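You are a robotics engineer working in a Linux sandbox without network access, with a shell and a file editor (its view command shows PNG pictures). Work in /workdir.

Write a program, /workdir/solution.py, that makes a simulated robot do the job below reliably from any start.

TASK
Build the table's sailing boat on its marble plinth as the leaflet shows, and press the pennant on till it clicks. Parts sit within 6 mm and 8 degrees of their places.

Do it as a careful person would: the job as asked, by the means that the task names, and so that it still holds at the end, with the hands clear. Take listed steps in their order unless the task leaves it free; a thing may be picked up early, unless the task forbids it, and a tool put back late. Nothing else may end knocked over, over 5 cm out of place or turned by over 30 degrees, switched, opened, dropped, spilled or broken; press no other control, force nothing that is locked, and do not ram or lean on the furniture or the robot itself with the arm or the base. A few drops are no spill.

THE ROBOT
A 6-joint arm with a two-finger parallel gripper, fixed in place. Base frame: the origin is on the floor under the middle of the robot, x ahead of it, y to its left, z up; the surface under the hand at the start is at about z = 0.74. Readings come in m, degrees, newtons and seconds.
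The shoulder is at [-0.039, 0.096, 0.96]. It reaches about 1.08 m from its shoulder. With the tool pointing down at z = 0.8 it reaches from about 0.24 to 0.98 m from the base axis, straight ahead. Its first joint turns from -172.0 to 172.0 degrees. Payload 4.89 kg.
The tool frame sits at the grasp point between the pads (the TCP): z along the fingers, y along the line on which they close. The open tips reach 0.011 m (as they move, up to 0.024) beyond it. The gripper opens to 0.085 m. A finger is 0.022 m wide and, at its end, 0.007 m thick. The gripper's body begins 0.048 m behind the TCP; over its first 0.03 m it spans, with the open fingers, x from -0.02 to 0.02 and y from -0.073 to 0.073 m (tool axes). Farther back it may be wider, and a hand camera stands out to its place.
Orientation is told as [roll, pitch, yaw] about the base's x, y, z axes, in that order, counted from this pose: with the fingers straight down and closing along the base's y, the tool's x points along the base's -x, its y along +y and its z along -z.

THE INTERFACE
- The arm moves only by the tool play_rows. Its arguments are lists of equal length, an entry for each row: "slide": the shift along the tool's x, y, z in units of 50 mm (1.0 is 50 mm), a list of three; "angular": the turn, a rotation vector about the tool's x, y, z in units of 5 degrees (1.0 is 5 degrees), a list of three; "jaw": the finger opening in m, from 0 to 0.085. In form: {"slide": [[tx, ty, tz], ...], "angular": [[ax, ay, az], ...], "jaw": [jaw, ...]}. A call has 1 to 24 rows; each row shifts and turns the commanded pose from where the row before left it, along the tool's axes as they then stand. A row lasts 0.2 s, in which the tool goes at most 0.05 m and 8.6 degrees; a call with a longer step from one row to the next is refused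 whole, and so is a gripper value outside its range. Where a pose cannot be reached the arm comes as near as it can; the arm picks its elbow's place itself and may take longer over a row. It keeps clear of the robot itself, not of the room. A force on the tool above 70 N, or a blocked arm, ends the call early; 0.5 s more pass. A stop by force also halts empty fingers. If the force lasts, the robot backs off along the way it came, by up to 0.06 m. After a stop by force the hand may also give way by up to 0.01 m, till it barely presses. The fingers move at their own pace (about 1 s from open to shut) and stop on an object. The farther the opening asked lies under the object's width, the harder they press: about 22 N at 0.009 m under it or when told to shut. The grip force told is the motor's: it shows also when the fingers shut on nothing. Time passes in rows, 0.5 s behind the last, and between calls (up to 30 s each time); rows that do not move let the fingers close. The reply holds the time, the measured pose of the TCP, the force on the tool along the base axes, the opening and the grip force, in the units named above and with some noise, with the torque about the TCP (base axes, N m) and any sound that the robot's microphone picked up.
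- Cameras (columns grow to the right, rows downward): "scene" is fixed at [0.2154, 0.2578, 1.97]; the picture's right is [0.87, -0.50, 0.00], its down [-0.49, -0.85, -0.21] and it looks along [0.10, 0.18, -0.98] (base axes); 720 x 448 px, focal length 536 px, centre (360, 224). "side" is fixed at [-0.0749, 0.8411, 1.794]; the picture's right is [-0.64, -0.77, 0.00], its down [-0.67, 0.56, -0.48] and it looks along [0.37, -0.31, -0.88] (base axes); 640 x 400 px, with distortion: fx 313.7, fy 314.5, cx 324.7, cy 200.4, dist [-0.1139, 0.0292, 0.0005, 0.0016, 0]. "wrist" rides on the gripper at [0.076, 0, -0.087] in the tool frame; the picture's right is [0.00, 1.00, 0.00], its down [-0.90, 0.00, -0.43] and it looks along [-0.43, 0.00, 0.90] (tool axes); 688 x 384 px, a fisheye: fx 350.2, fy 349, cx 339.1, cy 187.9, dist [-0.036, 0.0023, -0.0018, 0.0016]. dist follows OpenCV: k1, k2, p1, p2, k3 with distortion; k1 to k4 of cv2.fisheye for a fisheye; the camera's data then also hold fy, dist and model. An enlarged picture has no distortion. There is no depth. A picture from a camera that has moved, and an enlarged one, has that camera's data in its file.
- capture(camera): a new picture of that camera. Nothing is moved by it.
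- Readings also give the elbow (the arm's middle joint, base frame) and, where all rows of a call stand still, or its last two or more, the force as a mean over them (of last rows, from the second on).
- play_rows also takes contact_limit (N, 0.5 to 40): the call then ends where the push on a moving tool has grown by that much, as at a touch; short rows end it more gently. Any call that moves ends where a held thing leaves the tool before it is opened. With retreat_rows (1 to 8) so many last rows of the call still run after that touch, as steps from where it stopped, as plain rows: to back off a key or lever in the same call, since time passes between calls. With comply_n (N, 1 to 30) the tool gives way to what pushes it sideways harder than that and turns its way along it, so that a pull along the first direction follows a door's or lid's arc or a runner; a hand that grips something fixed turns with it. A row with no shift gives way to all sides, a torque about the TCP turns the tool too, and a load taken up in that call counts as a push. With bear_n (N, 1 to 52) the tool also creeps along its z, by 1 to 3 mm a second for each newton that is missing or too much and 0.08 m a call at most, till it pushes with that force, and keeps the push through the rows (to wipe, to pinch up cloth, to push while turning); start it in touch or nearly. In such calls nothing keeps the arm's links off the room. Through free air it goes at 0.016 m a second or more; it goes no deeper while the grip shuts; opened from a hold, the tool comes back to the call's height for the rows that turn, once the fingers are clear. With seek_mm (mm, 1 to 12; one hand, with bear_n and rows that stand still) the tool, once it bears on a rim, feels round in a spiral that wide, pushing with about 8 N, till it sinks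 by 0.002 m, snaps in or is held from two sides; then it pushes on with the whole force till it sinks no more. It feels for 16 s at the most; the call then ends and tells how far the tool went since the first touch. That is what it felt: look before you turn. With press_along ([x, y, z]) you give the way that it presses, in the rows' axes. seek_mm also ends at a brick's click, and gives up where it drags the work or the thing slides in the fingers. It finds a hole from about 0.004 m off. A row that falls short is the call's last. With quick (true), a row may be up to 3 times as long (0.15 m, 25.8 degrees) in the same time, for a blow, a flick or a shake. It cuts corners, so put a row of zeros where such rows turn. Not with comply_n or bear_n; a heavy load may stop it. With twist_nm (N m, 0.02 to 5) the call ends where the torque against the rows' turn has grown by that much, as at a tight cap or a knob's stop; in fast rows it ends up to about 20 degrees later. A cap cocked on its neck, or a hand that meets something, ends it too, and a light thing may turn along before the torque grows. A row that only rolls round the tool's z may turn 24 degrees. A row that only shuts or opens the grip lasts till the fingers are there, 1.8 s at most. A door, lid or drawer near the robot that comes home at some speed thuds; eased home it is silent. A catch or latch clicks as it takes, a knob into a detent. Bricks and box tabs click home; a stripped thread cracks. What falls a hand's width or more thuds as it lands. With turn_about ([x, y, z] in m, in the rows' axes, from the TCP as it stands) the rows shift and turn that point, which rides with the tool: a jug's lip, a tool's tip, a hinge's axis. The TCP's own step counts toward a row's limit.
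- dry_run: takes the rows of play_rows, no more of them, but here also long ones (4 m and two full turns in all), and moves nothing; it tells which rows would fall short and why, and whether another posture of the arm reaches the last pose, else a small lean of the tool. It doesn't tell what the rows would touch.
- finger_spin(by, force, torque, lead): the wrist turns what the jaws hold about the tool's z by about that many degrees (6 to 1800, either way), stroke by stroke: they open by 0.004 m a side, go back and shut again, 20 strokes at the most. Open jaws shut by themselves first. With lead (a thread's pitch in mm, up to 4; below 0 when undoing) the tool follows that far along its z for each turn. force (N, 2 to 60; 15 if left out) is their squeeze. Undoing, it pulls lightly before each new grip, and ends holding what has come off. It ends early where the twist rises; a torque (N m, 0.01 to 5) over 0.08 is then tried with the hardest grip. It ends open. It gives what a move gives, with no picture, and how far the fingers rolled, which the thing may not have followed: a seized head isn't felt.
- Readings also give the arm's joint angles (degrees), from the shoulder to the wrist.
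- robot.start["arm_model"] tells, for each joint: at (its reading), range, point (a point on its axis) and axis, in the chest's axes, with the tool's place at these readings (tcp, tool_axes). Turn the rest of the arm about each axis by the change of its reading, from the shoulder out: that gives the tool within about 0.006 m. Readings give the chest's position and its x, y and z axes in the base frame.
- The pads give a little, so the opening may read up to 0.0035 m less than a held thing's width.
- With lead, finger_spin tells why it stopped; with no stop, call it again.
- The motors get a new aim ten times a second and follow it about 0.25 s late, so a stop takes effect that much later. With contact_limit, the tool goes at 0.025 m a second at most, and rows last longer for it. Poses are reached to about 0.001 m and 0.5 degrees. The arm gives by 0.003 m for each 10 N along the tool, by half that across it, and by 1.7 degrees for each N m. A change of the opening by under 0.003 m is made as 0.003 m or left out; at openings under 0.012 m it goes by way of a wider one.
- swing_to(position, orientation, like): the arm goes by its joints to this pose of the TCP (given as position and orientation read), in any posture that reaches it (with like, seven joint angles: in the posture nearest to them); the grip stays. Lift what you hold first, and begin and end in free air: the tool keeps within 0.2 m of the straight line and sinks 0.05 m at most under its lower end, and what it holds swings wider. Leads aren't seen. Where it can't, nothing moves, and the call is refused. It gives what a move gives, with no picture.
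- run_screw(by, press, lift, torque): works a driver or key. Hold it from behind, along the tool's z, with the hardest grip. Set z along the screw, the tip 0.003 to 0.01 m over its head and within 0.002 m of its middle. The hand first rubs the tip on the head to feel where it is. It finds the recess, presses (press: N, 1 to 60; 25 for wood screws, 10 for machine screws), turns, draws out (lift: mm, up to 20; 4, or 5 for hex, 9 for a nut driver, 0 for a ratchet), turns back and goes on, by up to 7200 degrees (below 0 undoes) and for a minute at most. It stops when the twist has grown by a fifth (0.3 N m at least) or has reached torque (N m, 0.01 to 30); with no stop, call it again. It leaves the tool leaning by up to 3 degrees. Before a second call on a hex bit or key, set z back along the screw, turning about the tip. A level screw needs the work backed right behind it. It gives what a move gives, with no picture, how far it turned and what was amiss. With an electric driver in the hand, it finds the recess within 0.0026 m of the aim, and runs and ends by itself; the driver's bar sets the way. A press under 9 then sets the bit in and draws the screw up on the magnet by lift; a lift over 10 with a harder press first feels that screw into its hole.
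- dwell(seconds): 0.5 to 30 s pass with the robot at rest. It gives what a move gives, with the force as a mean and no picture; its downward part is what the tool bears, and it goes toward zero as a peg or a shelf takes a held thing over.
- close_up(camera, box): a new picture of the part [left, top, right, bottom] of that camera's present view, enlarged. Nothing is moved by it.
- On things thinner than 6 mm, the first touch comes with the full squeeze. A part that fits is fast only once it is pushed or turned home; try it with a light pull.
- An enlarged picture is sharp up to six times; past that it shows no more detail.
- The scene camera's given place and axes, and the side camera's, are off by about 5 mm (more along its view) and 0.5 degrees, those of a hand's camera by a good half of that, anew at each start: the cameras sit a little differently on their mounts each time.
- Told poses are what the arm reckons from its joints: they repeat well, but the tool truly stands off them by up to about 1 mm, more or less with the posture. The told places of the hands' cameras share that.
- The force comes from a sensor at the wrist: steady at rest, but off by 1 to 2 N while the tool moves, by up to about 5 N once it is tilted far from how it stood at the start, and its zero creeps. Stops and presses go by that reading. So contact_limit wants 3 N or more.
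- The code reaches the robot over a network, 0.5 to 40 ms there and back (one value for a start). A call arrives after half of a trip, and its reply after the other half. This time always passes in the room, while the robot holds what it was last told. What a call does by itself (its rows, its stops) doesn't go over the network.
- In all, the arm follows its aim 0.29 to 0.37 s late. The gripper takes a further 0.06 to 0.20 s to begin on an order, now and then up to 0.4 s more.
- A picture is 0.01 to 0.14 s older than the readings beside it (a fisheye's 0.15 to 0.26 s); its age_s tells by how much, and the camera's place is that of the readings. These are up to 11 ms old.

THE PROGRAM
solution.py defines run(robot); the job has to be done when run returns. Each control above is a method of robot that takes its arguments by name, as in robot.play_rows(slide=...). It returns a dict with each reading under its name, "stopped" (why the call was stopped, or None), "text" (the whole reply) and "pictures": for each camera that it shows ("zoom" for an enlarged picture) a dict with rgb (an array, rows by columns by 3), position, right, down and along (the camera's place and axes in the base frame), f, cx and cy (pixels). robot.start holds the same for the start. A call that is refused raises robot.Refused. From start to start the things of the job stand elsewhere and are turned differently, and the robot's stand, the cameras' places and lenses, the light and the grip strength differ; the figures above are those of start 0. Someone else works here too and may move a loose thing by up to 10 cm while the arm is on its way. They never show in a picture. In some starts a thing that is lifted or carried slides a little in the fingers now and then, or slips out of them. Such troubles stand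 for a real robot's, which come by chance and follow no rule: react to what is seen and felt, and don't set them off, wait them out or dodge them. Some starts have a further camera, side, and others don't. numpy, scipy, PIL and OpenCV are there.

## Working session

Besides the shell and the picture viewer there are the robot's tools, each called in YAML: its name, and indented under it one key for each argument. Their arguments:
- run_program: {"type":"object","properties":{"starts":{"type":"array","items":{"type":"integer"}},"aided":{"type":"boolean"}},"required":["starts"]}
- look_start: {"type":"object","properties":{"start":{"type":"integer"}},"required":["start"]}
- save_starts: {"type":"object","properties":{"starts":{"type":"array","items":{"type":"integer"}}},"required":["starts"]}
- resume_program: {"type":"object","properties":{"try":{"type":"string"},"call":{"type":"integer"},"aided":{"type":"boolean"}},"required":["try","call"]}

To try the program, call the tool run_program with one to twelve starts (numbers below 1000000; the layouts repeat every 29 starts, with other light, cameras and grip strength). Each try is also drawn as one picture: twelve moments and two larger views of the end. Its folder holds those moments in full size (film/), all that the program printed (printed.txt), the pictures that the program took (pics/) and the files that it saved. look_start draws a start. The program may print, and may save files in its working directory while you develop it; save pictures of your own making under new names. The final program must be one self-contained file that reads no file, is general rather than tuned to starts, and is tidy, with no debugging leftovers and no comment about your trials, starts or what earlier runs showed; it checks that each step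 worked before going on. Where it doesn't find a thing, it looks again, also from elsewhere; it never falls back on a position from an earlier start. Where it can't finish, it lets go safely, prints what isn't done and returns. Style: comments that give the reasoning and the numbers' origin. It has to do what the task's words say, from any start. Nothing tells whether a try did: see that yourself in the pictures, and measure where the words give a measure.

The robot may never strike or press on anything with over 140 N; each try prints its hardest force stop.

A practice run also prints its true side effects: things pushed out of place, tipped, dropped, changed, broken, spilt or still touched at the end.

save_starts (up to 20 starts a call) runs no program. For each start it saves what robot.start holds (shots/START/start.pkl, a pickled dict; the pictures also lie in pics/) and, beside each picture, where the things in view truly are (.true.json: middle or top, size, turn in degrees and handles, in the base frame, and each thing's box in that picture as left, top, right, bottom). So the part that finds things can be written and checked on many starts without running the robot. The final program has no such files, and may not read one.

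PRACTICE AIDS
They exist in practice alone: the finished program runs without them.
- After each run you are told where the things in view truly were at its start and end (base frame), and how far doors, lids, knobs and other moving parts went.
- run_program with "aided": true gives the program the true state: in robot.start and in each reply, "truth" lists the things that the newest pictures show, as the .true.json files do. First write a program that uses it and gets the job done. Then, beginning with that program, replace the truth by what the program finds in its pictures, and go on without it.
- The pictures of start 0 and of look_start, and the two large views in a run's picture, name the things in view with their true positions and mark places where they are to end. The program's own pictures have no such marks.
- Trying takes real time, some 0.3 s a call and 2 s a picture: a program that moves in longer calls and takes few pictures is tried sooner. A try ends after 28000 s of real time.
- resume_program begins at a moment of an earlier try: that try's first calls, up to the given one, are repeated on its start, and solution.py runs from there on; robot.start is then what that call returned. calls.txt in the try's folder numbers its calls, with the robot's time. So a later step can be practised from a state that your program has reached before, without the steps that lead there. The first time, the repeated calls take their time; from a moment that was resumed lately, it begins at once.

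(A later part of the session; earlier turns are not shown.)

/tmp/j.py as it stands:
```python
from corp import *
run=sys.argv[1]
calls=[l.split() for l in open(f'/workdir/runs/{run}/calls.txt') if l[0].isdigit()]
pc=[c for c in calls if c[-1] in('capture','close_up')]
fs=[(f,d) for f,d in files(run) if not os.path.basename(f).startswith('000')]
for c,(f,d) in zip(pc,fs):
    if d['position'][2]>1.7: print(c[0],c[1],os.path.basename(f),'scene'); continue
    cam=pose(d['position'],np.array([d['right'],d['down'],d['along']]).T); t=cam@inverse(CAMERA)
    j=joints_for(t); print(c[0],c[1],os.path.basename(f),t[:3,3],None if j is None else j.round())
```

run_program:
  starts: [150,151,152,153,154,155,156,157,158,159,160,161]

```text
start 150: the program ran to its end; ended at 1067 s after 641 calls; force stops 0; side effects: none; picture: runs/057_start150/film.png
truly, at the start (base frame, m): boat hull middle [0.495, 0.59, 0.771], turned 125.0 degrees; blue cabin middle [0.576, 0.096, 0.75], turned 139.0 degrees; red lifebuoy middle [0.331, 0.332, 0.745], turned 89.0 degrees; steering wheel middle [0.195, 0.552, 0.748], turned -60.0 degrees; boat rudder middle [0.831, 0.253, 0.746], turned 42.0 degrees; blue mizzen sail middle [0.251, 0.584, 0.816], turned -46.0 degrees; orange jib sail middle [0.656, 0.322, 0.83], turned -12.0 degrees; white main sail middle [0.288, 0.647, 0.846], turned -46.0 degrees; red pennant middle [0.675, 0.247, 0.781], turned -12.0 degrees; sail block middle [0.256, 0.629, 0.755], turned -46.0 degrees; marble plinth middle [0.428, 0.428, 0.763], turned -45.0 degrees
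truly, at the end (base frame, m): boat hull middle [0.435, 0.42, 0.801], turned -45.0 degrees; blue cabin middle [0.43, 0.425, 0.826], turned -45.0 degrees; red lifebuoy middle [0.485, 0.37, 0.822], turned -45.0 degrees; steering wheel middle [0.384, 0.47, 0.825], turned -45.0 degrees; boat rudder middle [0.319, 0.536, 0.81], turned -45.0 degrees; blue mizzen sail middle [0.342, 0.513, 0.861], turned -45.0 degrees; orange jib sail middle [0.491, 0.363, 0.876], turned -45.0 degrees; white main sail middle [0.41, 0.443, 0.893], turned -43.0 degrees; red pennant middle [0.43, 0.425, 0.992], turned -43.0 degrees
Trying again, as the rudder has slipped out of the fingers.
Trying again, as the rudder was not as it had been seen.
Trying again, as the rudder needs another hold.
The boat is built, and its pennant has clicked.

start 151: the program ran to its end; ended at 836 s after 528 calls; force stops 0; side effects: none; picture: runs/057_start151/film.png
truly, at the start (base frame, m): boat hull middle [0.805, -0.164, 0.771], turned 91.0 degrees; blue cabin middle [0.489, -0.467, 0.75], turned -62.0 degrees; red lifebuoy middle [0.73, 0.064, 0.745], turned 98.0 degrees; steering wheel middle [0.714, -0.207, 0.748], turned -179.0 degrees; boat rudder middle [0.743, -0.477, 0.746], turned 20.0 degrees; blue mizzen sail middle [0.556, -0.033, 0.816], turned -76.0 degrees; orange jib sail middle [0.64, -0.625, 0.83], turned -92.0 degrees; white main sail middle [0.619, 0.004, 0.846], turned -76.0 degrees; red pennant middle [0.569, -0.656, 0.781], turned -92.0 degrees
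truly, at the end (base frame, m): boat hull middle [0.605, -0.31, 0.801], turned -90.0 degrees; blue cabin middle [0.605, -0.302, 0.826], turned -90.0 degrees; red lifebuoy middle [0.604, -0.379, 0.822], turned -1.0 degrees; steering wheel middle [0.605, -0.239, 0.825], turned -90.0 degrees; boat rudder middle [0.606, -0.145, 0.81], turned -90.0 degrees; blue mizzen sail middle [0.606, -0.178, 0.861], turned -90.0 degrees; orange jib sail middle [0.604, -0.39, 0.876], turned -90.0 degrees; white main sail middle [0.606, -0.275, 0.892], turned -90.0 degrees; red pennant middle [0.606, -0.301, 0.991], turned -90.0 degrees
Trying again, as the jib needs another hold.
The boat is built, and its pennant has clicked.

start 152: the program ran to its end; ended at 762 s after 481 calls; force stops 0; side effects: none; picture: runs/057_start152/film.png
truly, at the start (base frame, m): boat hull middle [0.519, 0.674, 0.771], turned -23.0 degrees; blue cabin middle [0.503, 0.257, 0.75], turned 99.0 degrees; red lifebuoy middle [0.396, 0.844, 0.745], turned 16.0 degrees; steering wheel middle [0.291, 0.537, 0.748], turned -138.0 degrees; boat rudder middle [0.684, 0.435, 0.746], turned -147.0 degrees; blue mizzen sail middle [0.24, 0.659, 0.816], turned -44.0 degrees; orange jib sail middle [0.674, 0.319, 0.83], turned -43.0 degrees; white main sail middle [0.273, 0.724, 0.846], turned -44.0 degrees; red pennant middle [0.651, 0.245, 0.781], turned -43.0 degrees; marble plinth middle [0.463, 0.463, 0.763], turned -45.0 degrees; fittings block middle [0.644, 0.3, 0.76], turned -43.0 degrees
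truly, at the end (base frame, m): boat hull middle [0.47, 0.456, 0.801], turned -45.0 degrees; blue cabin middle [0.465, 0.462, 0.826], turned -46.0 degrees; red lifebuoy middle [0.52, 0.406, 0.822], turned -45.0 degrees; steering wheel middle [0.42, 0.506, 0.825], turned -45.0 degrees; boat rudder middle [0.354, 0.572, 0.81], turned -45.0 degrees; blue mizzen sail middle [0.377, 0.549, 0.861], turned -45.0 degrees; orange jib sail middle [0.527, 0.399, 0.876], turned -45.0 degrees; white main sail middle [0.445, 0.481, 0.892], turned -45.0 degrees; red pennant middle [0.463, 0.462, 0.991], turned -45.0 degrees
The boat is built, and its pennant has clicked.

start 153: the program ran to its end; ended at 778 s after 506 calls; force stops 0; side effects: none; picture: runs/057_start153/film.png
truly, at the start (base frame, m): boat hull middle [0.458, 0.696, 0.771], turned -34.0 degrees; blue cabin middle [0.605, 0.484, 0.75], turned 27.0 degrees; red lifebuoy middle [0.293, 0.699, 0.745], turned -166.0 degrees; steering wheel middle [-0.053, 0.832, 0.748], turned 115.0 degrees; boat rudder middle [0.219, 0.467, 0.746], turned 4.0 degrees; blue mizzen sail middle [0.093, 0.641, 0.816], turned -14.0 degrees; orange jib sail middle [0.607, 0.286, 0.83], turned -59.0 degrees; white main sail middle [0.09, 0.714, 0.846], turned -14.0 degrees; red pennant middle [0.565, 0.22, 0.781], turned -59.0 degrees; marble plinth middle [0.357, 0.499, 0.763], turned -45.0 degrees; sail block middle [0.072, 0.682, 0.755], turned -14.0 degrees
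truly, at the end (base frame, m): boat hull middle [0.364, 0.491, 0.801], turned -45.0 degrees; blue cabin middle [0.359, 0.496, 0.826], turned -46.0 degrees; red lifebuoy middle [0.412, 0.441, 0.822], turned -45.0 degrees; steering wheel middle [0.315, 0.541, 0.825], turned -45.0 degrees; boat rudder middle [0.249, 0.608, 0.81], turned -45.0 degrees; blue mizzen sail middle [0.272, 0.585, 0.861], turned -45.0 degrees; orange jib sail middle [0.421, 0.434, 0.876], turned -45.0 degrees; white main sail middle [0.34, 0.516, 0.892], turned -45.0 degrees; red pennant middle [0.358, 0.497, 0.991], turned -45.0 degrees
The boat is built, and its pennant has clicked.

start 154: the program ran to its end; ended at 820 s after 494 calls; force stops 0; side effects: none; picture: runs/057_start154/film.png
truly, at the start (base frame, m): boat hull middle [0.727, 0.389, 0.771], turned -59.0 degrees; blue cabin middle [0.706, 0.069, 0.75], turned -39.0 degrees; red lifebuoy middle [0.263, 0.449, 0.745], turned 162.0 degrees; steering wheel middle [0.294, 0.788, 0.748], turned -53.0 degrees; boat rudder middle [0.507, 0.489, 0.746], turned -145.0 degrees; blue mizzen sail middle [0.197, 0.623, 0.816], turned -56.0 degrees; orange jib sail middle [0.541, 0.216, 0.83], turned -15.0 degrees; white main sail middle [0.243, 0.679, 0.846], turned -56.0 degrees; red pennant middle [0.557, 0.139, 0.781], turned -15.0 degrees; marble plinth middle [0.428, 0.428, 0.763], turned -45.0 degrees; sail block middle [0.209, 0.667, 0.755], turned -56.0 degrees
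truly, at the end (base frame, m): boat hull middle [0.435, 0.42, 0.801], turned -45.0 degrees; blue cabin middle [0.43, 0.425, 0.826], turned -46.0 degrees; red lifebuoy middle [0.484, 0.371, 0.822], turned 45.0 degrees; steering wheel middle [0.385, 0.47, 0.825], turned -45.0 degrees; boat rudder middle [0.319, 0.536, 0.81], turned -45.0 degrees; blue mizzen sail middle [0.342, 0.513, 0.861], turned -45.0 degrees; orange jib sail middle [0.492, 0.363, 0.876], turned -45.0 degrees; white main sail middle [0.41, 0.444, 0.892], turned -45.0 degrees; red pennant middle [0.428, 0.426, 0.991], turned -46.0 degrees
The boat is built, and its pennant has clicked.

start 155: the program ran to its end; ended at 831 s after 521 calls; force stops 0; side effects: none; picture: runs/057_start155/film.png
truly, at the start (base frame, m): boat hull middle [0.524, 0.6, 0.771], turned -34.0 degrees; blue cabin middle [0.718, 0.371, 0.75], turned -40.0 degrees; red lifebuoy middle [0.182, 0.46, 0.745], turned 142.0 degrees; steering wheel middle [0.365, 0.774, 0.748], turned 179.0 degrees; boat rudder middle [0.368, 0.334, 0.746], turned -159.0 degrees; blue mizzen sail middle [0.243, 0.632, 0.816], turned -45.0 degrees; orange jib sail middle [0.589, 0.185, 0.83], turned -81.0 degrees; white main sail middle [0.278, 0.695, 0.846], turned -45.0 degrees; red pennant middle [0.525, 0.14, 0.781], turned -81.0 degrees; fittings block middle [0.553, 0.188, 0.76], turned -81.0 degrees; marble plinth middle [0.463, 0.463, 0.763], turned -45.0 degrees
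truly, at the end (base frame, m): boat hull middle [0.47, 0.456, 0.801], turned -45.0 degrees; blue cabin middle [0.465, 0.461, 0.826], turned -45.0 degrees; red lifebuoy middle [0.52, 0.405, 0.822], turned 135.0 degrees; steering wheel middle [0.421, 0.506, 0.825], turned -45.0 degrees; boat rudder middle [0.355, 0.572, 0.81], turned -45.0 degrees; blue mizzen sail middle [0.377, 0.549, 0.861], turned -45.0 degrees; orange jib sail middle [0.527, 0.399, 0.876], turned -45.0 degrees; white main sail middle [0.446, 0.481, 0.892], turned -45.0 degrees; red pennant middle [0.464, 0.463, 0.991], turned -45.0 degrees
Trying again, as the hull was not as it had been seen.
The boat is built, and its pennant has clicked.

start 156: the program ran to its end; ended at 825 s after 507 calls; force stops 0; side effects: none; picture: runs/057_start156/film.png
truly, at the start (base frame, m): boat hull middle [0.272, 0.76, 0.771], turned 4.0 degrees; blue cabin middle [0.772, 0.579, 0.75], turned -73.0 degrees; red lifebuoy middle [0.073, 0.641, 0.745], turned 155.0 degrees; steering wheel middle [0.062, 0.817, 0.748], turned 64.0 degrees; boat rudder middle [0.435, 0.69, 0.761], turned -7.0 degrees; blue mizzen sail middle [-0.038, 0.563, 0.816], turned 18.0 degrees; orange jib sail middle [0.589, 0.635, 0.83], turned -5.0 degrees; white main sail middle [-0.079, 0.623, 0.846], turned 18.0 degrees; red pennant middle [0.617, 0.562, 0.781], turned -5.0 degrees; sail block middle [-0.077, 0.587, 0.755], turned 18.0 degrees
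truly, at the end (base frame, m): boat hull middle [0.26, 0.655, 0.801], turned 0.0 degrees; blue cabin middle [0.253, 0.654, 0.826], turned 0.0 degrees; red lifebuoy middle [0.331, 0.654, 0.822], turned 1.0 degrees; steering wheel middle [0.19, 0.655, 0.825], turned 0.0 degrees; boat rudder middle [0.096, 0.656, 0.81], turned 0.0 degrees; blue mizzen sail middle [0.129, 0.656, 0.861], turned 0.0 degrees; orange jib sail middle [0.341, 0.654, 0.876], turned 0.0 degrees; white main sail middle [0.226, 0.655, 0.892], turned 0.0 degrees; red pennant middle [0.252, 0.655, 0.991], turned 0.0 degrees; sail block middle [-0.077, 0.587, 0.755], turned 18.0 degrees
Trying again, as the cabin has slipped out of the fingers.
The boat is built, and its pennant has clicked.

start 157: the program ran to its end; ended at 1107 s after 643 calls; force stops 0; side effects: none; picture: runs/057_start157/film.png
truly, at the start (base frame, m): boat hull middle [0.666, 0.569, 0.771], turned 142.0 degrees; blue cabin middle [0.875, -0.001, 0.75], turned 39.0 degrees; red lifebuoy middle [0.322, 0.781, 0.745], turned 133.0 degrees; steering wheel middle [0.39, 0.717, 0.748], turned -1.0 degrees; boat rudder middle [0.621, 0.217, 0.761], turned 130.0 degrees; blue mizzen sail middle [0.328, 0.508, 0.816], turned -54.0 degrees; orange jib sail middle [0.832, 0.323, 0.83], turned -15.0 degrees; white main sail middle [0.373, 0.566, 0.846], turned -54.0 degrees; red pennant middle [0.846, 0.246, 0.781], turned -15.0 degrees; marble plinth middle [0.569, 0.428, 0.763], turned -45.0 degrees; sail block middle [0.339, 0.553, 0.755], turned -54.0 degrees
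truly, at the end (base frame, m): boat hull middle [0.576, 0.421, 0.801], turned -45.0 degrees; blue cabin middle [0.571, 0.426, 0.826], turned -45.0 degrees; red lifebuoy middle [0.625, 0.372, 0.822], turned -135.0 degrees; steering wheel middle [0.526, 0.47, 0.825], turned -46.0 degrees; boat rudder middle [0.459, 0.536, 0.81], turned -45.0 degrees; blue mizzen sail middle [0.483, 0.513, 0.861], turned -45.0 degrees; orange jib sail middle [0.633, 0.364, 0.876], turned -45.0 degrees; white main sail middle [0.552, 0.445, 0.892], turned -45.0 degrees; red pennant middle [0.57, 0.427, 0.991], turned -45.0 degrees
Trying again, as the fingers slipped off at the main sail.
The boat is built, and its pennant has clicked.

start 158: the program ran to its end; ended at 814 s after 510 calls; force stops 0; side effects: none; picture: runs/057_start158/film.png
truly, at the start (base frame, m): boat hull middle [0.591, 0.211, 0.771], turned 87.0 degrees; blue cabin middle [0.542, -0.244, 0.75], turned 168.0 degrees; red lifebuoy middle [0.802, 0.338, 0.745], turned 53.0 degrees; steering wheel middle [0.797, 0.566, 0.748], turned 14.0 degrees; boat rudder middle [0.871, 0.08, 0.746], turned -16.0 degrees; blue mizzen sail middle [0.603, 0.467, 0.816], turned -81.0 degrees; orange jib sail middle [0.694, -0.114, 0.83], turned -84.0 degrees; white main sail middle [0.669, 0.499, 0.846], turned -81.0 degrees; red pennant middle [0.628, -0.155, 0.781], turned -84.0 degrees; marble plinth middle [0.705, 0.2, 0.763], turned -90.0 degrees; sail block middle [0.633, 0.502, 0.755], turned -81.0 degrees
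truly, at the end (base frame, m): boat hull middle [0.705, 0.19, 0.801], turned -90.0 degrees; blue cabin middle [0.705, 0.197, 0.826], turned -90.0 degrees; red lifebuoy middle [0.705, 0.12, 0.822], turned 90.0 degrees; steering wheel middle [0.705, 0.26, 0.825], turned -90.0 degrees; boat rudder middle [0.705, 0.354, 0.81], turned -90.0 degrees; blue mizzen sail middle [0.705, 0.321, 0.861], turned -90.0 degrees; orange jib sail middle [0.706, 0.109, 0.876], turned -90.0 degrees; white main sail middle [0.706, 0.224, 0.892], turned -90.0 degrees; red pennant middle [0.706, 0.198, 0.991], turned -90.0 degrees
The boat is built, and its pennant has clicked.

start 159: the program ran to its end; ended at 809 s after 522 calls; force stops 0; side effects: none; picture: runs/057_start159/film.png
truly, at the start (base frame, m): boat hull middle [0.34, 0.442, 0.771], turned -51.0 degrees; blue cabin middle [0.717, 0.485, 0.75], turned 20.0 degrees; red lifebuoy middle [0.184, 0.734, 0.745], turned -19.0 degrees; steering wheel middle [0.11, 0.706, 0.748], turned -73.0 degrees; boat rudder middle [0.603, 0.529, 0.746], turned 54.0 degrees; blue mizzen sail middle [0.299, 0.8, 0.816], turned -33.0 degrees; orange jib sail middle [0.688, 0.377, 0.83], turned -44.0 degrees; white main sail middle [0.319, 0.869, 0.846], turned -33.0 degrees; red pennant middle [0.664, 0.303, 0.781], turned -44.0 degrees; marble plinth middle [0.428, 0.569, 0.763], turned -45.0 degrees
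truly, at the end (base frame, m): boat hull middle [0.435, 0.562, 0.801], turned -45.0 degrees; blue cabin middle [0.43, 0.567, 0.826], turned -45.0 degrees; red lifebuoy middle [0.484, 0.514, 0.822], turned -135.0 degrees; steering wheel middle [0.385, 0.612, 0.825], turned -45.0 degrees; boat rudder middle [0.319, 0.678, 0.81], turned -45.0 degrees; blue mizzen sail middle [0.342, 0.655, 0.861], turned -45.0 degrees; orange jib sail middle [0.493, 0.505, 0.876], turned -45.0 degrees; white main sail middle [0.41, 0.586, 0.892], turned -45.0 degrees; red pennant middle [0.429, 0.568, 0.991], turned -45.0 degrees
The boat is built, and its pennant has clicked.

start 160: the program ran to its end; ended at 800 s after 501 calls; force stops 0; side effects: none; picture: runs/057_start160/film.png
truly, at the start (base frame, m): boat hull middle [0.336, 0.804, 0.771], turned -42.0 degrees; blue cabin middle [0.682, 0.417, 0.75], turned 71.0 degrees; red lifebuoy middle [0.12, 0.641, 0.745], turned -80.0 degrees; steering wheel middle [0.072, 0.604, 0.748], turned 129.0 degrees; boat rudder middle [0.548, 0.219, 0.746], turned 179.0 degrees; blue mizzen sail middle [0.095, 0.797, 0.816], turned -35.0 degrees; orange jib sail middle [0.574, 0.51, 0.83], turned -39.0 degrees; white main sail middle [0.119, 0.866, 0.846], turned -35.0 degrees; red pennant middle [0.557, 0.434, 0.781], turned -39.0 degrees; fittings block middle [0.546, 0.488, 0.76], turned -39.0 degrees
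truly, at the end (base frame, m): boat hull middle [0.293, 0.633, 0.801], turned -45.0 degrees; blue cabin middle [0.287, 0.638, 0.826], turned -45.0 degrees; red lifebuoy middle [0.342, 0.583, 0.822], turned -135.0 degrees; steering wheel middle [0.243, 0.683, 0.825], turned -45.0 degrees; boat rudder middle [0.177, 0.749, 0.81], turned -45.0 degrees; blue mizzen sail middle [0.2, 0.726, 0.861], turned -45.0 degrees; orange jib sail middle [0.35, 0.576, 0.876], turned -45.0 degrees; white main sail middle [0.269, 0.658, 0.892], turned -45.0 degrees; red pennant middle [0.287, 0.639, 0.991], turned -45.0 degrees
The boat is built, and its pennant has clicked.

start 161: the program ran to its end; ended at 783 s after 486 calls; force stops 0; side effects: none; picture: runs/057_start161/film.png
truly, at the start (base frame, m): boat hull middle [0.678, -0.548, 0.771], turned -141.0 degrees; blue cabin middle [0.442, -0.639, 0.75], turned -92.0 degrees; red lifebuoy middle [0.589, -0.133, 0.745], turned 62.0 degrees; steering wheel middle [0.617, -0.204, 0.748], turned 34.0 degrees; boat rudder middle [0.508, -0.536, 0.746], turned 81.0 degrees; blue mizzen sail middle [0.86, -0.204, 0.816], turned -118.0 degrees; orange jib sail middle [0.369, -0.506, 0.83], turned -127.0 degrees; white main sail middle [0.931, -0.219, 0.846], turned -118.0 degrees; red pennant middle [0.293, -0.491, 0.781], turned -127.0 degrees
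truly, at the end (base frame, m): boat hull middle [0.633, -0.364, 0.801], turned -135.0 degrees; blue cabin middle [0.639, -0.359, 0.826], turned -135.0 degrees; red lifebuoy middle [0.584, -0.413, 0.822], turned -136.0 degrees; steering wheel middle [0.683, -0.314, 0.825], turned -135.0 degrees; boat rudder middle [0.75, -0.248, 0.81], turned -135.0 degrees; blue mizzen sail middle [0.727, -0.272, 0.861], turned -135.0 degrees; orange jib sail middle [0.576, -0.421, 0.876], turned -135.0 degrees; white main sail middle [0.658, -0.339, 0.892], turned -135.0 degrees; red pennant middle [0.639, -0.358, 0.991], turned -136.0 degrees; fittings block middle [0.347, -0.478, 0.76], turned -127.0 degrees
The boat is built, and its pennant has clicked.
```

run_program:
  starts: [162,163,164,174,175,176,177,31415,123457,500011,700123,900456]

```text
start 162: the program ran to its end; ended at 937 s after 605 calls; force stops 0; side effects: none; picture: runs/058_start162/film.png
truly, at the start (base frame, m): boat hull middle [0.715, 0.504, 0.771], turned 147.0 degrees; blue cabin middle [0.733, 0.128, 0.75], turned 90.0 degrees; red lifebuoy middle [0.14, 0.95, 0.745], turned -60.0 degrees; steering wheel middle [0.215, 0.864, 0.748], turned 82.0 degrees; boat rudder middle [0.82, 0.238, 0.746], turned -40.0 degrees; blue mizzen sail middle [0.261, 0.628, 0.816], turned -14.0 degrees; orange jib sail middle [0.657, 0.297, 0.83], turned -71.0 degrees; white main sail middle [0.259, 0.701, 0.846], turned -14.0 degrees; red pennant middle [0.602, 0.241, 0.781], turned -71.0 degrees; marble plinth middle [0.463, 0.534, 0.763], turned -45.0 degrees; sail block middle [0.242, 0.669, 0.755], turned -14.0 degrees
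truly, at the end (base frame, m): boat hull middle [0.47, 0.527, 0.801], turned -45.0 degrees; blue cabin middle [0.465, 0.532, 0.826], turned -45.0 degrees; red lifebuoy middle [0.52, 0.476, 0.822], turned 135.0 degrees; steering wheel middle [0.42, 0.577, 0.825], turned -45.0 degrees; boat rudder middle [0.354, 0.643, 0.81], turned -45.0 degrees; blue mizzen sail middle [0.377, 0.62, 0.861], turned -45.0 degrees; orange jib sail middle [0.527, 0.47, 0.876], turned -45.0 degrees; white main sail middle [0.445, 0.551, 0.892], turned -45.0 degrees; red pennant middle [0.463, 0.533, 0.991], turned -45.0 degrees
The boat is built, and its pennant has clicked.

start 163: the program ran to its end; ended at 940 s after 588 calls; force stops 0; side effects: none; picture: runs/058_start163/film.png
truly, at the start (base frame, m): boat hull middle [0.454, 0.776, 0.771], turned 145.0 degrees; blue cabin middle [0.839, 0.268, 0.75], turned -60.0 degrees; red lifebuoy middle [0.314, 0.548, 0.745], turned -128.0 degrees; steering wheel middle [0.124, 0.687, 0.748], turned -67.0 degrees; boat rudder middle [0.33, 0.456, 0.746], turned -46.0 degrees; blue mizzen sail middle [0.233, 0.726, 0.816], turned -46.0 degrees; orange jib sail middle [0.722, 0.458, 0.83], turned -35.0 degrees; white main sail middle [0.27, 0.789, 0.846], turned -46.0 degrees; red pennant middle [0.71, 0.382, 0.781], turned -35.0 degrees; marble plinth middle [0.463, 0.534, 0.763], turned -45.0 degrees
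truly, at the end (base frame, m): boat hull middle [0.47, 0.527, 0.801], turned -45.0 degrees; blue cabin middle [0.465, 0.532, 0.826], turned -45.0 degrees; red lifebuoy middle [0.519, 0.478, 0.822], turned -45.0 degrees; steering wheel middle [0.42, 0.577, 0.825], turned -45.0 degrees; boat rudder middle [0.354, 0.643, 0.81], turned -45.0 degrees; blue mizzen sail middle [0.377, 0.62, 0.861], turned -45.0 degrees; orange jib sail middle [0.527, 0.47, 0.876], turned -45.0 degrees; white main sail middle [0.445, 0.551, 0.892], turned -45.0 degrees; red pennant middle [0.463, 0.533, 0.991], turned -45.0 degrees
Trying again, as the cabin was not as it had been seen.
Trying again, as the rudder has slipped out of the fingers.
The boat is built, and its pennant has clicked.

start 164: the program ran to its end; ended at 1003 s after 664 calls; force stops 0; side effects: none; picture: runs/058_start164/film.png
truly, at the start (base frame, m): boat hull middle [0.487, 0.682, 0.771], turned -49.0 degrees; blue cabin middle [0.773, 0.444, 0.75], turned -77.0 degrees; red lifebuoy middle [0.278, 0.901, 0.745], turned 9.0 degrees; steering wheel middle [0.277, 0.487, 0.748], turned -126.0 degrees; boat rudder middle [0.399, 0.298, 0.746], turned -87.0 degrees; blue mizzen sail middle [0.15, 0.621, 0.816], turned -74.0 degrees; orange jib sail middle [0.622, 0.252, 0.83], turned -26.0 degrees; white main sail middle [0.212, 0.66, 0.846], turned -74.0 degrees; red pennant middle [0.622, 0.175, 0.781], turned -26.0 degrees; sail block middle [0.176, 0.659, 0.755], turned -74.0 degrees
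truly, at the end (base frame, m): boat hull middle [0.435, 0.492, 0.801], turned -45.0 degrees; blue cabin middle [0.43, 0.497, 0.826], turned -44.0 degrees; red lifebuoy middle [0.484, 0.441, 0.822], turned -135.0 degrees; steering wheel middle [0.385, 0.542, 0.825], turned -45.0 degrees; boat rudder middle [0.319, 0.609, 0.81], turned -45.0 degrees; blue mizzen sail middle [0.342, 0.585, 0.861], turned -45.0 degrees; orange jib sail middle [0.491, 0.434, 0.876], turned -45.0 degrees; white main sail middle [0.41, 0.517, 0.892], turned -45.0 degrees; red pennant middle [0.429, 0.498, 0.991], turned -45.0 degrees
Trying again, as the wheel has slipped out of the fingers.
The boat is built, and its pennant has clicked.

start 174: the program ran to its end; ended at 881 s after 554 calls; force stops 0; side effects: none; picture: runs/058_start174/film.png
truly, at the start (base frame, m): boat hull middle [0.327, 0.724, 0.771], turned 126.0 degrees; blue cabin middle [0.787, 0.045, 0.75], turned -19.0 degrees; red lifebuoy middle [0.023, 0.821, 0.745], turned -62.0 degrees; steering wheel middle [0.055, 0.67, 0.748], turned 14.0 degrees; boat rudder middle [0.67, 0.378, 0.746], turned -53.0 degrees; blue mizzen sail middle [0.242, 0.52, 0.816], turned -34.0 degrees; orange jib sail middle [0.656, 0.205, 0.83], turned -33.0 degrees; white main sail middle [0.265, 0.589, 0.846], turned -34.0 degrees; red pennant middle [0.647, 0.128, 0.781], turned -33.0 degrees; fittings block middle [0.63, 0.181, 0.76], turned -33.0 degrees
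truly, at the end (base frame, m): boat hull middle [0.435, 0.42, 0.801], turned -45.0 degrees; blue cabin middle [0.43, 0.426, 0.826], turned -46.0 degrees; red lifebuoy middle [0.486, 0.371, 0.822], turned 135.0 degrees; steering wheel middle [0.386, 0.471, 0.825], turned -45.0 degrees; boat rudder middle [0.32, 0.537, 0.81], turned -45.0 degrees; blue mizzen sail middle [0.343, 0.514, 0.861], turned -45.0 degrees; orange jib sail middle [0.492, 0.363, 0.876], turned -45.0 degrees; white main sail middle [0.411, 0.445, 0.892], turned -45.0 degrees; red pennant middle [0.43, 0.427, 0.991], turned -46.0 degrees
The boat is built, and its pennant has clicked.

start 175: the program ran to its end; ended at 897 s after 592 calls; force stops 0; side effects: none; picture: runs/058_start175/film.png
truly, at the start (base frame, m): boat hull middle [0.595, 0.483, 0.771], turned -43.0 degrees; blue cabin middle [0.818, 0.195, 0.75], turned -177.0 degrees; red lifebuoy middle [0.307, 0.844, 0.745], turned 47.0 degrees; steering wheel middle [0.354, 0.399, 0.748], turned 8.0 degrees; boat rudder middle [0.636, 0.54, 0.746], turned -39.0 degrees; blue mizzen sail middle [0.359, 0.635, 0.816], turned -32.0 degrees; orange jib sail middle [0.666, 0.212, 0.83], turned -53.0 degrees; white main sail middle [0.379, 0.706, 0.846], turned -32.0 degrees; red pennant middle [0.63, 0.143, 0.781], turned -53.0 degrees; fittings block middle [0.633, 0.198, 0.76], turned -53.0 degrees; marble plinth middle [0.499, 0.428, 0.763], turned -45.0 degrees
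truly, at the end (base frame, m): boat hull middle [0.506, 0.421, 0.801], turned -45.0 degrees; blue cabin middle [0.5, 0.426, 0.826], turned -45.0 degrees; red lifebuoy middle [0.556, 0.371, 0.822], turned -135.0 degrees; steering wheel middle [0.456, 0.47, 0.825], turned -45.0 degrees; boat rudder middle [0.39, 0.537, 0.81], turned -45.0 degrees; blue mizzen sail middle [0.413, 0.514, 0.861], turned -45.0 degrees; orange jib sail middle [0.563, 0.364, 0.876], turned -45.0 degrees; white main sail middle [0.481, 0.445, 0.892], turned -45.0 degrees; red pennant middle [0.5, 0.427, 0.991], turned -45.0 degrees
Trying again, as the rudder was not as it had been seen.
The boat is built, and its pennant has clicked.

start 176: the program ran to its end; ended at 1191 s after 808 calls; force stops 0; side effects: none; picture: runs/058_start176/film.png
truly, at the start (base frame, m): boat hull middle [0.504, 0.626, 0.771], turned 142.0 degrees; blue cabin middle [0.855, 0.225, 0.75], turned -46.0 degrees; red lifebuoy middle [0.095, 0.646, 0.745], turned 3.0 degrees; steering wheel middle [0.0, 0.766, 0.748], turned -171.0 degrees; boat rudder middle [0.392, 0.204, 0.746], turned 153.0 degrees; blue mizzen sail middle [0.204, 0.7, 0.816], turned -48.0 degrees; orange jib sail middle [0.653, 0.332, 0.83], turned -41.0 degrees; white main sail middle [0.242, 0.762, 0.846], turned -48.0 degrees; red pennant middle [0.633, 0.257, 0.781], turned -41.0 degrees; sail block middle [0.21, 0.746, 0.755], turned -48.0 degrees
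truly, at the end (base frame, m): boat hull middle [0.434, 0.491, 0.801], turned -45.0 degrees; blue cabin middle [0.429, 0.497, 0.826], turned -45.0 degrees; red lifebuoy middle [0.483, 0.442, 0.822], turned -180.0 degrees; steering wheel middle [0.384, 0.541, 0.825], turned -45.0 degrees; boat rudder middle [0.318, 0.608, 0.81], turned -45.0 degrees; blue mizzen sail middle [0.341, 0.584, 0.861], turned -45.0 degrees; orange jib sail middle [0.491, 0.434, 0.876], turned -45.0 degrees; white main sail middle [0.41, 0.516, 0.892], turned -45.0 degrees; red pennant middle [0.428, 0.498, 0.991], turned -45.0 degrees
The boat is built, and its pennant has clicked.

start 177: the program ran to its end; ended at 919 s after 570 calls; force stops 0; side effects: none; picture: runs/058_start177/film.png
truly, at the start (base frame, m): boat hull middle [0.371, 0.826, 0.771], turned 24.0 degrees; blue cabin middle [0.803, 0.624, 0.75], turned -55.0 degrees; red lifebuoy middle [0.043, 0.718, 0.745], turned -152.0 degrees; steering wheel middle [0.174, 0.539, 0.771], turned 67.0 degrees; boat rudder middle [0.441, 0.551, 0.746], turned -42.0 degrees; blue mizzen sail middle [0.111, 0.512, 0.816], turned 1.0 degrees; orange jib sail middle [0.636, 0.614, 0.83], turned -1.0 degrees; white main sail middle [0.09, 0.582, 0.846], turned 1.0 degrees; red pennant middle [0.669, 0.543, 0.781], turned -1.0 degrees; marble plinth middle [0.35, 0.655, 0.763], turned 0.0 degrees; sail block middle [0.081, 0.547, 0.755], turned 1.0 degrees; fittings block middle [0.627, 0.579, 0.76], turned -1.0 degrees
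truly, at the end (base frame, m): boat hull middle [0.36, 0.655, 0.801], turned 0.0 degrees; blue cabin middle [0.353, 0.655, 0.826], turned 0.0 degrees; red lifebuoy middle [0.431, 0.655, 0.822], turned 90.0 degrees; steering wheel middle [0.289, 0.654, 0.825], turned 0.0 degrees; boat rudder middle [0.196, 0.655, 0.81], turned 0.0 degrees; blue mizzen sail middle [0.229, 0.654, 0.861], turned 0.0 degrees; orange jib sail middle [0.441, 0.655, 0.876], turned 0.0 degrees; white main sail middle [0.325, 0.654, 0.892], turned 0.0 degrees; red pennant middle [0.351, 0.655, 0.991], turned 0.0 degrees
The boat is built, and its pennant has clicked.

start 31415: the program ran to its end; ended at 884 s after 547 calls; force stops 0; side effects: none; picture: runs/058_start31415/film.png
truly, at the start (base frame, m): boat hull middle [0.458, 0.696, 0.771], turned -34.0 degrees; blue cabin middle [0.605, 0.484, 0.75], turned 27.0 degrees; red lifebuoy middle [0.293, 0.699, 0.745], turned -166.0 degrees; steering wheel middle [-0.053, 0.832, 0.748], turned 115.0 degrees; boat rudder middle [0.219, 0.467, 0.746], turned 4.0 degrees; blue mizzen sail middle [0.093, 0.641, 0.816], turned -14.0 degrees; orange jib sail middle [0.607, 0.286, 0.83], turned -59.0 degrees; white main sail middle [0.09, 0.714, 0.846], turned -14.0 degrees; red pennant middle [0.565, 0.22, 0.781], turned -59.0 degrees; fittings block middle [0.573, 0.275, 0.76], turned -59.0 degrees
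truly, at the end (base frame, m): boat hull middle [0.364, 0.491, 0.801], turned -45.0 degrees; blue cabin middle [0.359, 0.496, 0.826], turned -46.0 degrees; red lifebuoy middle [0.414, 0.441, 0.822], turned -135.0 degrees; steering wheel middle [0.314, 0.541, 0.825], turned -45.0 degrees; boat rudder middle [0.249, 0.608, 0.81], turned -45.0 degrees; blue mizzen sail middle [0.272, 0.585, 0.861], turned -45.0 degrees; orange jib sail middle [0.421, 0.434, 0.876], turned -45.0 degrees; white main sail middle [0.339, 0.516, 0.892], turned -45.0 degrees; red pennant middle [0.357, 0.497, 0.991], turned -46.0 degrees
The boat is built, and its pennant has clicked.

start 123457: the program ran to its end; ended at 986 s after 603 calls; force stops 0; side effects: none; picture: runs/058_start123457/film.png
truly, at the start (base frame, m): boat hull middle [0.464, 0.728, 0.771], turned -55.0 degrees; blue cabin middle [0.865, 0.27, 0.75], turned -171.0 degrees; red lifebuoy middle [0.06, 0.758, 0.745], turned -61.0 degrees; steering wheel middle [0.343, 0.504, 0.748], turned 60.0 degrees; boat rudder middle [0.748, 0.149, 0.746], turned 147.0 degrees; blue mizzen sail middle [0.221, 0.542, 0.816], turned -43.0 degrees; orange jib sail middle [0.689, 0.358, 0.83], turned -49.0 degrees; white main sail middle [0.254, 0.607, 0.846], turned -43.0 degrees; red pennant middle [0.659, 0.287, 0.781], turned -49.0 degrees; fittings block middle [0.657, 0.342, 0.76], turned -49.0 degrees
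truly, at the end (base frame, m): boat hull middle [0.47, 0.527, 0.801], turned -45.0 degrees; blue cabin middle [0.465, 0.532, 0.826], turned -45.0 degrees; red lifebuoy middle [0.52, 0.477, 0.822], turned 134.0 degrees; steering wheel middle [0.421, 0.577, 0.825], turned -45.0 degrees; boat rudder middle [0.355, 0.643, 0.81], turned -45.0 degrees; blue mizzen sail middle [0.378, 0.62, 0.861], turned -45.0 degrees; orange jib sail middle [0.527, 0.469, 0.876], turned -45.0 degrees; white main sail middle [0.446, 0.551, 0.892], turned -45.0 degrees; red pennant middle [0.464, 0.533, 0.991], turned -45.0 degrees
Trying again, as the hull has slipped out of the fingers.
Trying again, as the hull has slipped out of the fingers.
Trying again, as the wheel has slipped out of the fingers.
The boat is built, and its pennant has clicked.

start 500011: the program ran to its end; ended at 1215 s after 737 calls; force stops 0; side effects: none; picture: runs/058_start500011/film.png
truly, at the start (base frame, m): boat hull middle [0.507, 0.586, 0.771], turned 139.0 degrees; blue cabin middle [0.688, 0.008, 0.75], turned -74.0 degrees; red lifebuoy middle [0.163, 0.627, 0.745], turned -33.0 degrees; steering wheel middle [0.424, 0.339, 0.748], turned -6.0 degrees; boat rudder middle [0.862, 0.287, 0.746], turned -117.0 degrees; blue mizzen sail middle [0.309, 0.466, 0.816], turned -35.0 degrees; orange jib sail middle [0.711, 0.227, 0.83], turned -39.0 degrees; white main sail middle [0.333, 0.535, 0.846], turned -35.0 degrees; red pennant middle [0.693, 0.152, 0.781], turned -39.0 degrees; marble plinth middle [0.534, 0.392, 0.763], turned -45.0 degrees; sail block middle [0.305, 0.511, 0.755], turned -35.0 degrees; fittings block middle [0.682, 0.206, 0.76], turned -39.0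 degrees
truly, at the end (base frame, m): boat hull middle [0.541, 0.386, 0.801], turned -45.0 degrees; blue cabin middle [0.536, 0.391, 0.826], turned -45.0 degrees; red lifebuoy middle [0.59, 0.337, 0.822], turned -134.0 degrees; steering wheel middle [0.49, 0.435, 0.825], turned -44.0 degrees; boat rudder middle [0.424, 0.501, 0.81], turned -45.0 degrees; blue mizzen sail middle [0.447, 0.478, 0.861], turned -45.0 degrees; orange jib sail middle [0.598, 0.329, 0.876], turned -45.0 degrees; white main sail middle [0.516, 0.41, 0.892], turned -45.0 degrees; red pennant middle [0.535, 0.392, 0.991], turned -45.0 degrees
Trying again, as the cabin has slipped out of the fingers.
Trying again, as the cabin was not as it had been seen.
Trying again, as the rudder has slipped out of the fingers.
The boat is built, and its pennant has clicked.

start 700123: the program ran to its end; ended at 865 s after 554 calls; force stops 0; side effects: none; picture: runs/058_start700123/film.png
truly, at the start (base frame, m): boat hull middle [0.495, 0.59, 0.771], turned 125.0 degrees; blue cabin middle [0.576, 0.096, 0.75], turned 139.0 degrees; red lifebuoy middle [0.331, 0.332, 0.745], turned 89.0 degrees; steering wheel middle [0.195, 0.552, 0.748], turned -60.0 degrees; boat rudder middle [0.831, 0.253, 0.746], turned 42.0 degrees; blue mizzen sail middle [0.251, 0.584, 0.816], turned -46.0 degrees; orange jib sail middle [0.656, 0.322, 0.83], turned -12.0 degrees; white main sail middle [0.288, 0.647, 0.846], turned -46.0 degrees; red pennant middle [0.675, 0.247, 0.781], turned -12.0 degrees; fittings block middle [0.64, 0.29, 0.76], turned -12.0 degrees; marble plinth middle [0.428, 0.428, 0.763], turned -45.0 degrees
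truly, at the end (base frame, m): boat hull middle [0.435, 0.421, 0.801], turned -45.0 degrees; blue cabin middle [0.43, 0.426, 0.826], turned -45.0 degrees; red lifebuoy middle [0.484, 0.372, 0.822], turned 45.0 degrees; steering wheel middle [0.385, 0.471, 0.825], turned -45.0 degrees; boat rudder middle [0.319, 0.537, 0.81], turned -45.0 degrees; blue mizzen sail middle [0.342, 0.514, 0.861], turned -45.0 degrees; orange jib sail middle [0.49, 0.362, 0.876], turned -45.0 degrees; white main sail middle [0.411, 0.446, 0.892], turned -45.0 degrees; red pennant middle [0.429, 0.428, 0.991], turned -45.0 degrees
The boat is built, and its pennant has clicked.

start 900456: the program ran to its end; ended at 821 s after 536 calls; force stops 0; side effects: none; picture: runs/058_start900456/film.png
truly, at the start (base frame, m): boat hull middle [0.805, -0.164, 0.771], turned 91.0 degrees; blue cabin middle [0.489, -0.467, 0.75], turned -62.0 degrees; red lifebuoy middle [0.73, 0.065, 0.745], turned 98.0 degrees; steering wheel middle [0.714, -0.207, 0.748], turned -179.0 degrees; boat rudder middle [0.743, -0.477, 0.746], turned 20.0 degrees; blue mizzen sail middle [0.556, -0.032, 0.816], turned -76.0 degrees; orange jib sail middle [0.64, -0.625, 0.83], turned -92.0 degrees; white main sail middle [0.619, 0.004, 0.846], turned -76.0 degrees; red pennant middle [0.569, -0.656, 0.781], turned -92.0 degrees; fittings block middle [0.606, -0.615, 0.76], turned -92.0 degrees; marble plinth middle [0.605, -0.3, 0.763], turned -90.0 degrees
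truly, at the end (base frame, m): boat hull middle [0.605, -0.309, 0.801], turned -90.0 degrees; blue cabin middle [0.606, -0.302, 0.826], turned -91.0 degrees; red lifebuoy middle [0.605, -0.38, 0.822], turned 0.0 degrees; steering wheel middle [0.605, -0.239, 0.825], turned -90.0 degrees; boat rudder middle [0.607, -0.145, 0.81], turned -90.0 degrees; blue mizzen sail middle [0.606, -0.178, 0.861], turned -90.0 degrees; orange jib sail middle [0.604, -0.39, 0.876], turned -90.0 degrees; white main sail middle [0.605, -0.275, 0.892], turned -90.0 degrees; red pennant middle [0.605, -0.301, 0.991], turned -91.0 degrees
Trying again, as the jib needs another hold.
The boat is built, and its pennant has clicked.
```

```bash
cd /workdir/dev; PYTHONPATH=.:$PYTHONPATH python /tmp/j.py 058_start176; cat ../mont.py; grep -n "lifebuoy" ../src/*.py
```

```text
3 2.7 003_scene.json scene
6 15.7 007_zoom.json [0.575 0.265 1.071] [ 14.  11.  89.  99.  90. -31.]
9 20.7 011_zoom.json [0.161 0.697 1.072] [71. 28. 65. 93. 90. 25.]
12 25.9 015_zoom.json [0.399 0.558 0.967] [ 47.  24.  87. 111.  90. 107.]
16 35.5 020_zoom.json [0.516 0.525 0.92 ] [  36.   38.   68.   93.   85. -160.]
20 45.8 025_zoom.json [0.426 0.503 0.946] [ 38.  16. 106. 134.  81. 144.]
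23 50.9 029_zoom.json [0.333 0.476 0.92 ] [ 50.  11. 117. 141.  98.  34.]
26 54.4 032_zoom.json [0.424 0.498 0.946] [ 44.  28.  82.  97.  97. -30.]
29 73.5 036_zoom.json [0.46  0.539 1.044] [ 42.  24.  76.  99.  90. -19.]
32 80.0 040_zoom.json [0.848 0.227 0.834] [  7.  53.  57. 111.  90.  -8.]
36 89.0 045_zoom.json [0.094 0.64  0.829] [ 75.  32.  98. 130.  90. -30.]
39 95.7 049_zoom.json [0.385 0.207 0.829] [ 12.   3. 139. 143.  90.  -3.]
42 103.4 053_zoom.json [-0.003  0.756  0.831] [ 85.  45.  73. 118.  90. -20.]
43 103.9 054_scene.json scene
47 113.5 059_zoom.json [0.503 0.63  0.833] [ 45.  47.  70. 116.  90. -97.]
65 138.8 080_zoom.json [0.503 0.533 0.837] [ 39.  37.  87. 124.  90.  84.]
68 144.4 084_zoom.json [0.327 0.5   0.899] [ 66.  40.  79.  74. 135.  55.]
69 144.5 085_zoom.json scene
72 149.9 088_zoom.json [0.503 0.533 0.837] [ 39.  37.  88. 125.  89.  83.]
82 166.7 100_zoom.json [0.293 0.463 1.012] [ 53.   1. 114. 126.  99.  37.]
86 174.0 105_zoom.json [0.563 0.537 1.012] [  35.   43.   47.   76.   85. -161.]
87 174.2 106_scene.json scene
92 185.2 112_zoom.json [0.855 0.228 0.817] [  7.  56.  55. 111.  90.  52.]
110 206.6 132_zoom.json [0.497 0.539 0.865] [ 40.  35.  85. 120.  90.  85.]
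120 222.9 143_zoom.json [0.436 0.525 0.905] [ 45.  33.  80. 100.  97. 151.]
121 223.2 144_scene.json scene
126 236.0 150_zoom.json [0.094 0.644 0.816] [ 75.  33.  98. 132.  89. -79.]
140 254.9 165_zoom.json [0.483 0.495 0.885] [ 38.  29.  93. 121.  90. -67.]
143 263.5 169_zoom.json [0.527 0.5   0.999] [ 52.  44.  60.  71. 143.  38.]
144 263.6 170_zoom.json scene
151 277.0 178_zoom.json [0.315 0.353 0.829] [ 36.  10. 132. 142.  90.  -9.]
152 277.6 179_scene.json scene
156 282.0 183_zoom.json [0.318 0.385 0.815] [ 39.  15. 129. 144.  90. -14.]
173 303.2 201_zoom.json [0.433 0.444 0.887] [  37.   20.  105.  125.   90. -128.]
187 323.8 216_zoom.json [0.476 0.418 0.901] [ 27.  16. 113. 140.  79. -47.]
188 323.9 217_scene.json scene
193 334.6 222_zoom.json [-0.067  0.775  0.798] [102.  69.  37.  80. 134. -55.]
213 364.4 244_zoom.json [0.394 0.595 0.884] [ 64.  38.  91. 134. 135. 115.]
216 372.2 247_zoom.json [0.428 0.701 0.999] [ 66.  43.  79. 156. 142. 139.]
217 372.3 248_zoom.json scene
220 376.8 251_zoom.json [0.411 0.578 0.89 ] [ 61.  36.  91. 132. 131. 106.]
235 400.8 267_zoom.json [0.354 0.54  0.903] [ 52.  21. 107. 140.  99.  36.]
236 401.0 268_scene.json scene
240 411.8 272_zoom.json [0.41  0.256 0.804] [ 30.  29. 107. 101. 110. 153.]
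259 437.8 292_zoom.json [0.384 0.262 0.84 ] [ 37.  29. 105.  90. 120. -47.]
262 444.2 295_zoom.json [0.426 0.6   0.998] [ 62.  55.  38.  50. 137.  51.]
263 444.2 296_zoom.json scene
266 449.1 300_zoom.json [0.369 0.336 0.811] [ 45.  37.  96.  87. 117. -41.]
269 456.4 303_zoom.json [0.428 0.601 0.998] [ 62.  55.  37.  49. 137.  51.]
270 456.5 304_zoom.json scene
273 461.3 307_zoom.json [0.371 0.337 0.816] [ 45.  38.  94.  83. 119. -39.]
288 483.0 323_zoom.json [0.371 0.293 0.841] [ 29.  13. 122. 122.  97. 150.]
289 483.2 324_scene.json scene
294 496.3 329_zoom.json [0.381 0.267 0.841] [  19.    9.  127.  124.   86. -162.]
311 516.3 347_zoom.json [0.299 0.563 0.874] [ 54.  25. 101. 125.  90. -81.]
326 540.8 363_zoom.json [0.292 0.6   0.888] [ 61.  26. 102. 138. 101.  45.]
327 540.9 364_scene.json scene
331 549.7 368_zoom.json [0.226 0.666 0.931] [ 60.  25.  96. 132.  76. 124.]
348 570.7 386_zoom.json [0.409 0.585 0.962] [ 41.  25.  90. 118.  70. 102.]
351 578.5 389_zoom.json [0.427 0.401 0.899] [ 48.  42.  74.  64. 125.  65.]
352 578.5 390_zoom.json scene
355 584.2 393_zoom.json [0.409 0.584 0.967] [ 39.  24.  92. 119.  66. 100.]
370 609.6 409_zoom.json [0.315 0.578 0.941] [ 58.  20. 101. 133. 100.  42.]
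371 609.7 410_scene.json scene
374 615.1 413_zoom.json [0.421 0.472 0.905] [ 35.  16. 113. 141.  80. -39.]
377 618.0 416_zoom.json [0.474 0.416 0.901] [ 27.  16. 114. 140.  79. -47.]
381 625.1 420_zoom.json [0.681 0.309 0.854] [  13.   37.   83.  116.   84. -126.]
398 644.9 438_zoom.json [0.54  0.427 0.881] [  26.   28.   94.  118.   80. -110.]
402 656.2 442_zoom.json [0.426 0.4   0.999] [ 48.  37.  67.  52. 125.  66.]
403 656.2 443_zoom.json scene
407 663.7 447_zoom.json [0.541 0.427 0.881] [  24.   29.   93.  115.   75. -115.]
421 684.6 462_zoom.json [0.479 0.395 0.973] [ 25.   9. 110. 129.  78. -49.]
422 684.8 463_scene.json scene
425 689.4 466_zoom.json [0.371 0.483 0.943] [ 47.  12. 112. 137.  98.  31.]
429 697.9 470_zoom.json [0.269 0.733 0.989] [ 64.  39.  59.  98.  92. -68.]
442 715.9 483_zoom.json [0.488 0.507 1.038] [ 38.  23.  77. 100.  90. -97.]
464 751.1 506_zoom.json [0.393 0.452 1.017] [ 36.   4. 109. 125.  80. -39.]
465 751.3 507_scene.json scene
469 759.2 511_zoom.json [0.644 0.247 0.847] [ 10.  29.  99. 129.  89.  51.]
486 779.5 528_zoom.json [0.4   0.42  1.031] [ 38.   7.  99. 106.  92.  83.]
533 838.9 577_zoom.json [0.527 0.301 0.999] [ 36.  34.  75.  63. 134.  56.]
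534 839.0 578_zoom.json scene
537 842.9 581_zoom.json [0.507 0.528 1.032] [39. 27. 72. 99. 91. 75.]
587 906.2 632_zoom.json [0.426 0.4   1.   ] [ 54.  26.  89.  80. 142.  41.]
588 906.3 633_zoom.json scene
591 911.6 636_zoom.json [0.48  0.56  1.032] [42. 29. 68. 96. 91. 67.]
673 1013.7 720_zoom.json [0.314 0.36  0.834] [ 37.   9. 131. 141.  90.  67.]
674 1014.3 721_scene.json scene
678 1019.0 725_zoom.json [0.321 0.354 0.818] [ 36.  12. 132. 144.  91.  87.]
695 1038.9 742_zoom.json [0.397 0.422 1.033] [ 38.   7.  99. 105.  93.  83.]
742 1099.5 790_zoom.json [0.326 0.501 0.999] [ 66.  35.  72.  62. 135.  55.]
743 1099.6 791_zoom.json scene
746 1104.4 794_zoom.json [0.494 0.591 1.033] [44. 32. 64. 98. 92. 99.]
760 1123.8 808_zoom.json [0.435 0.526 1.071] [ 45.  28.  63.  78.  97. 151.]
779 1151.5 828_zoom.json [0.426 0.641 1.011] [ 53.  44.  47.  78.  99. 144.]
783 1159.5 832_zoom.json [0.377 0.316 0.968] [ 12. -13. 138. 139.  63. -59.]
786 1163.7 835_zoom.json [0.375 0.469 0.943] [ 44.  10. 115. 140.  93.  13.]
789 1167.5 838_zoom.json [0.466 0.384 0.941] [ 24.   9. 115. 134.  78. -49.]
792 1172.4 841_zoom.json [0.321 0.531 0.943] [ 55.  15. 108. 135. 100.  38.]
795 1175.3 844_zoom.json [0.292 0.601 0.89 ] [ 61.  26. 102. 138. 101.  45.]
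798 1177.6 847_zoom.json [0.313 0.578 0.943] [ 58.  20. 101. 132. 100.  42.]
801 1182.2 850_zoom.json [0.478 0.396 0.974] [ 25.   9. 110. 128.  79. -49.]
804 1184.6 853_zoom.json [0.392 0.452 1.02 ] [ 36.   4. 109. 124.  81. -38.]
807 1187.1 857_zoom.json [0.422 0.47  1.072] [ 35.   5.  99. 116.  80. -39.]
import sys
from PIL import Image
def mont(out, files, cols=2, scale=1.0):
    ims=[Image.open(f).convert('RGB') if isinstance(f,str) else Image.fromarray(f) for f in files]
    ims=[i.resize((int(i.width*scale),int(i.height*scale)),Image.LANCZOS) if scale!=1 else i for i in ims]
    w=max(i.width for i in ims);h=max(i.height for i in ims)
    rows=(len(ims)+cols-1)//cols
    M=Image.new('RGB',(w*cols,h*rows))
    for k,i in enumerate(ims): M.paste(i,((k%cols)*w,(k//cols)*h))
    M.save(out)
if __name__=='__main__':
    mont(sys.argv[1],sys.argv[4:],int(sys.argv[2]),float(sys.argv[3]))
../src/25_parts.py:70:    "lifebuoy": [(piece + (0, 0, 5.3), "white" if k // 3 % 2 else "red")
../src/60_world.py:17:# The leaflet's steps, in its order. The lifebuoy looks the same after each quarter turn.
../src/60_world.py:21:    "lifebuoy": [seat("hull", 70, 0, 0, 16, yaw) for yaw in (0, 90, 180, 270)],
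../src/65_holds.py:36:    "lifebuoy": [((0, 0, 5.3), turn("z", yaw)[:3, 1], 36, 0) for yaw in range(0, 180, 15)],
../src/75_scout.py:4:LOOSE_PARTS = ("hull", "cabin", "lifebuoy", "rudder", "wheel")
../src/80_builder.py:4:ROLLING = ("lifebuoy", "mizzen", "main sail", "pennant")
../src/80_builder.py:319:            self.check("lifebuoy")
```

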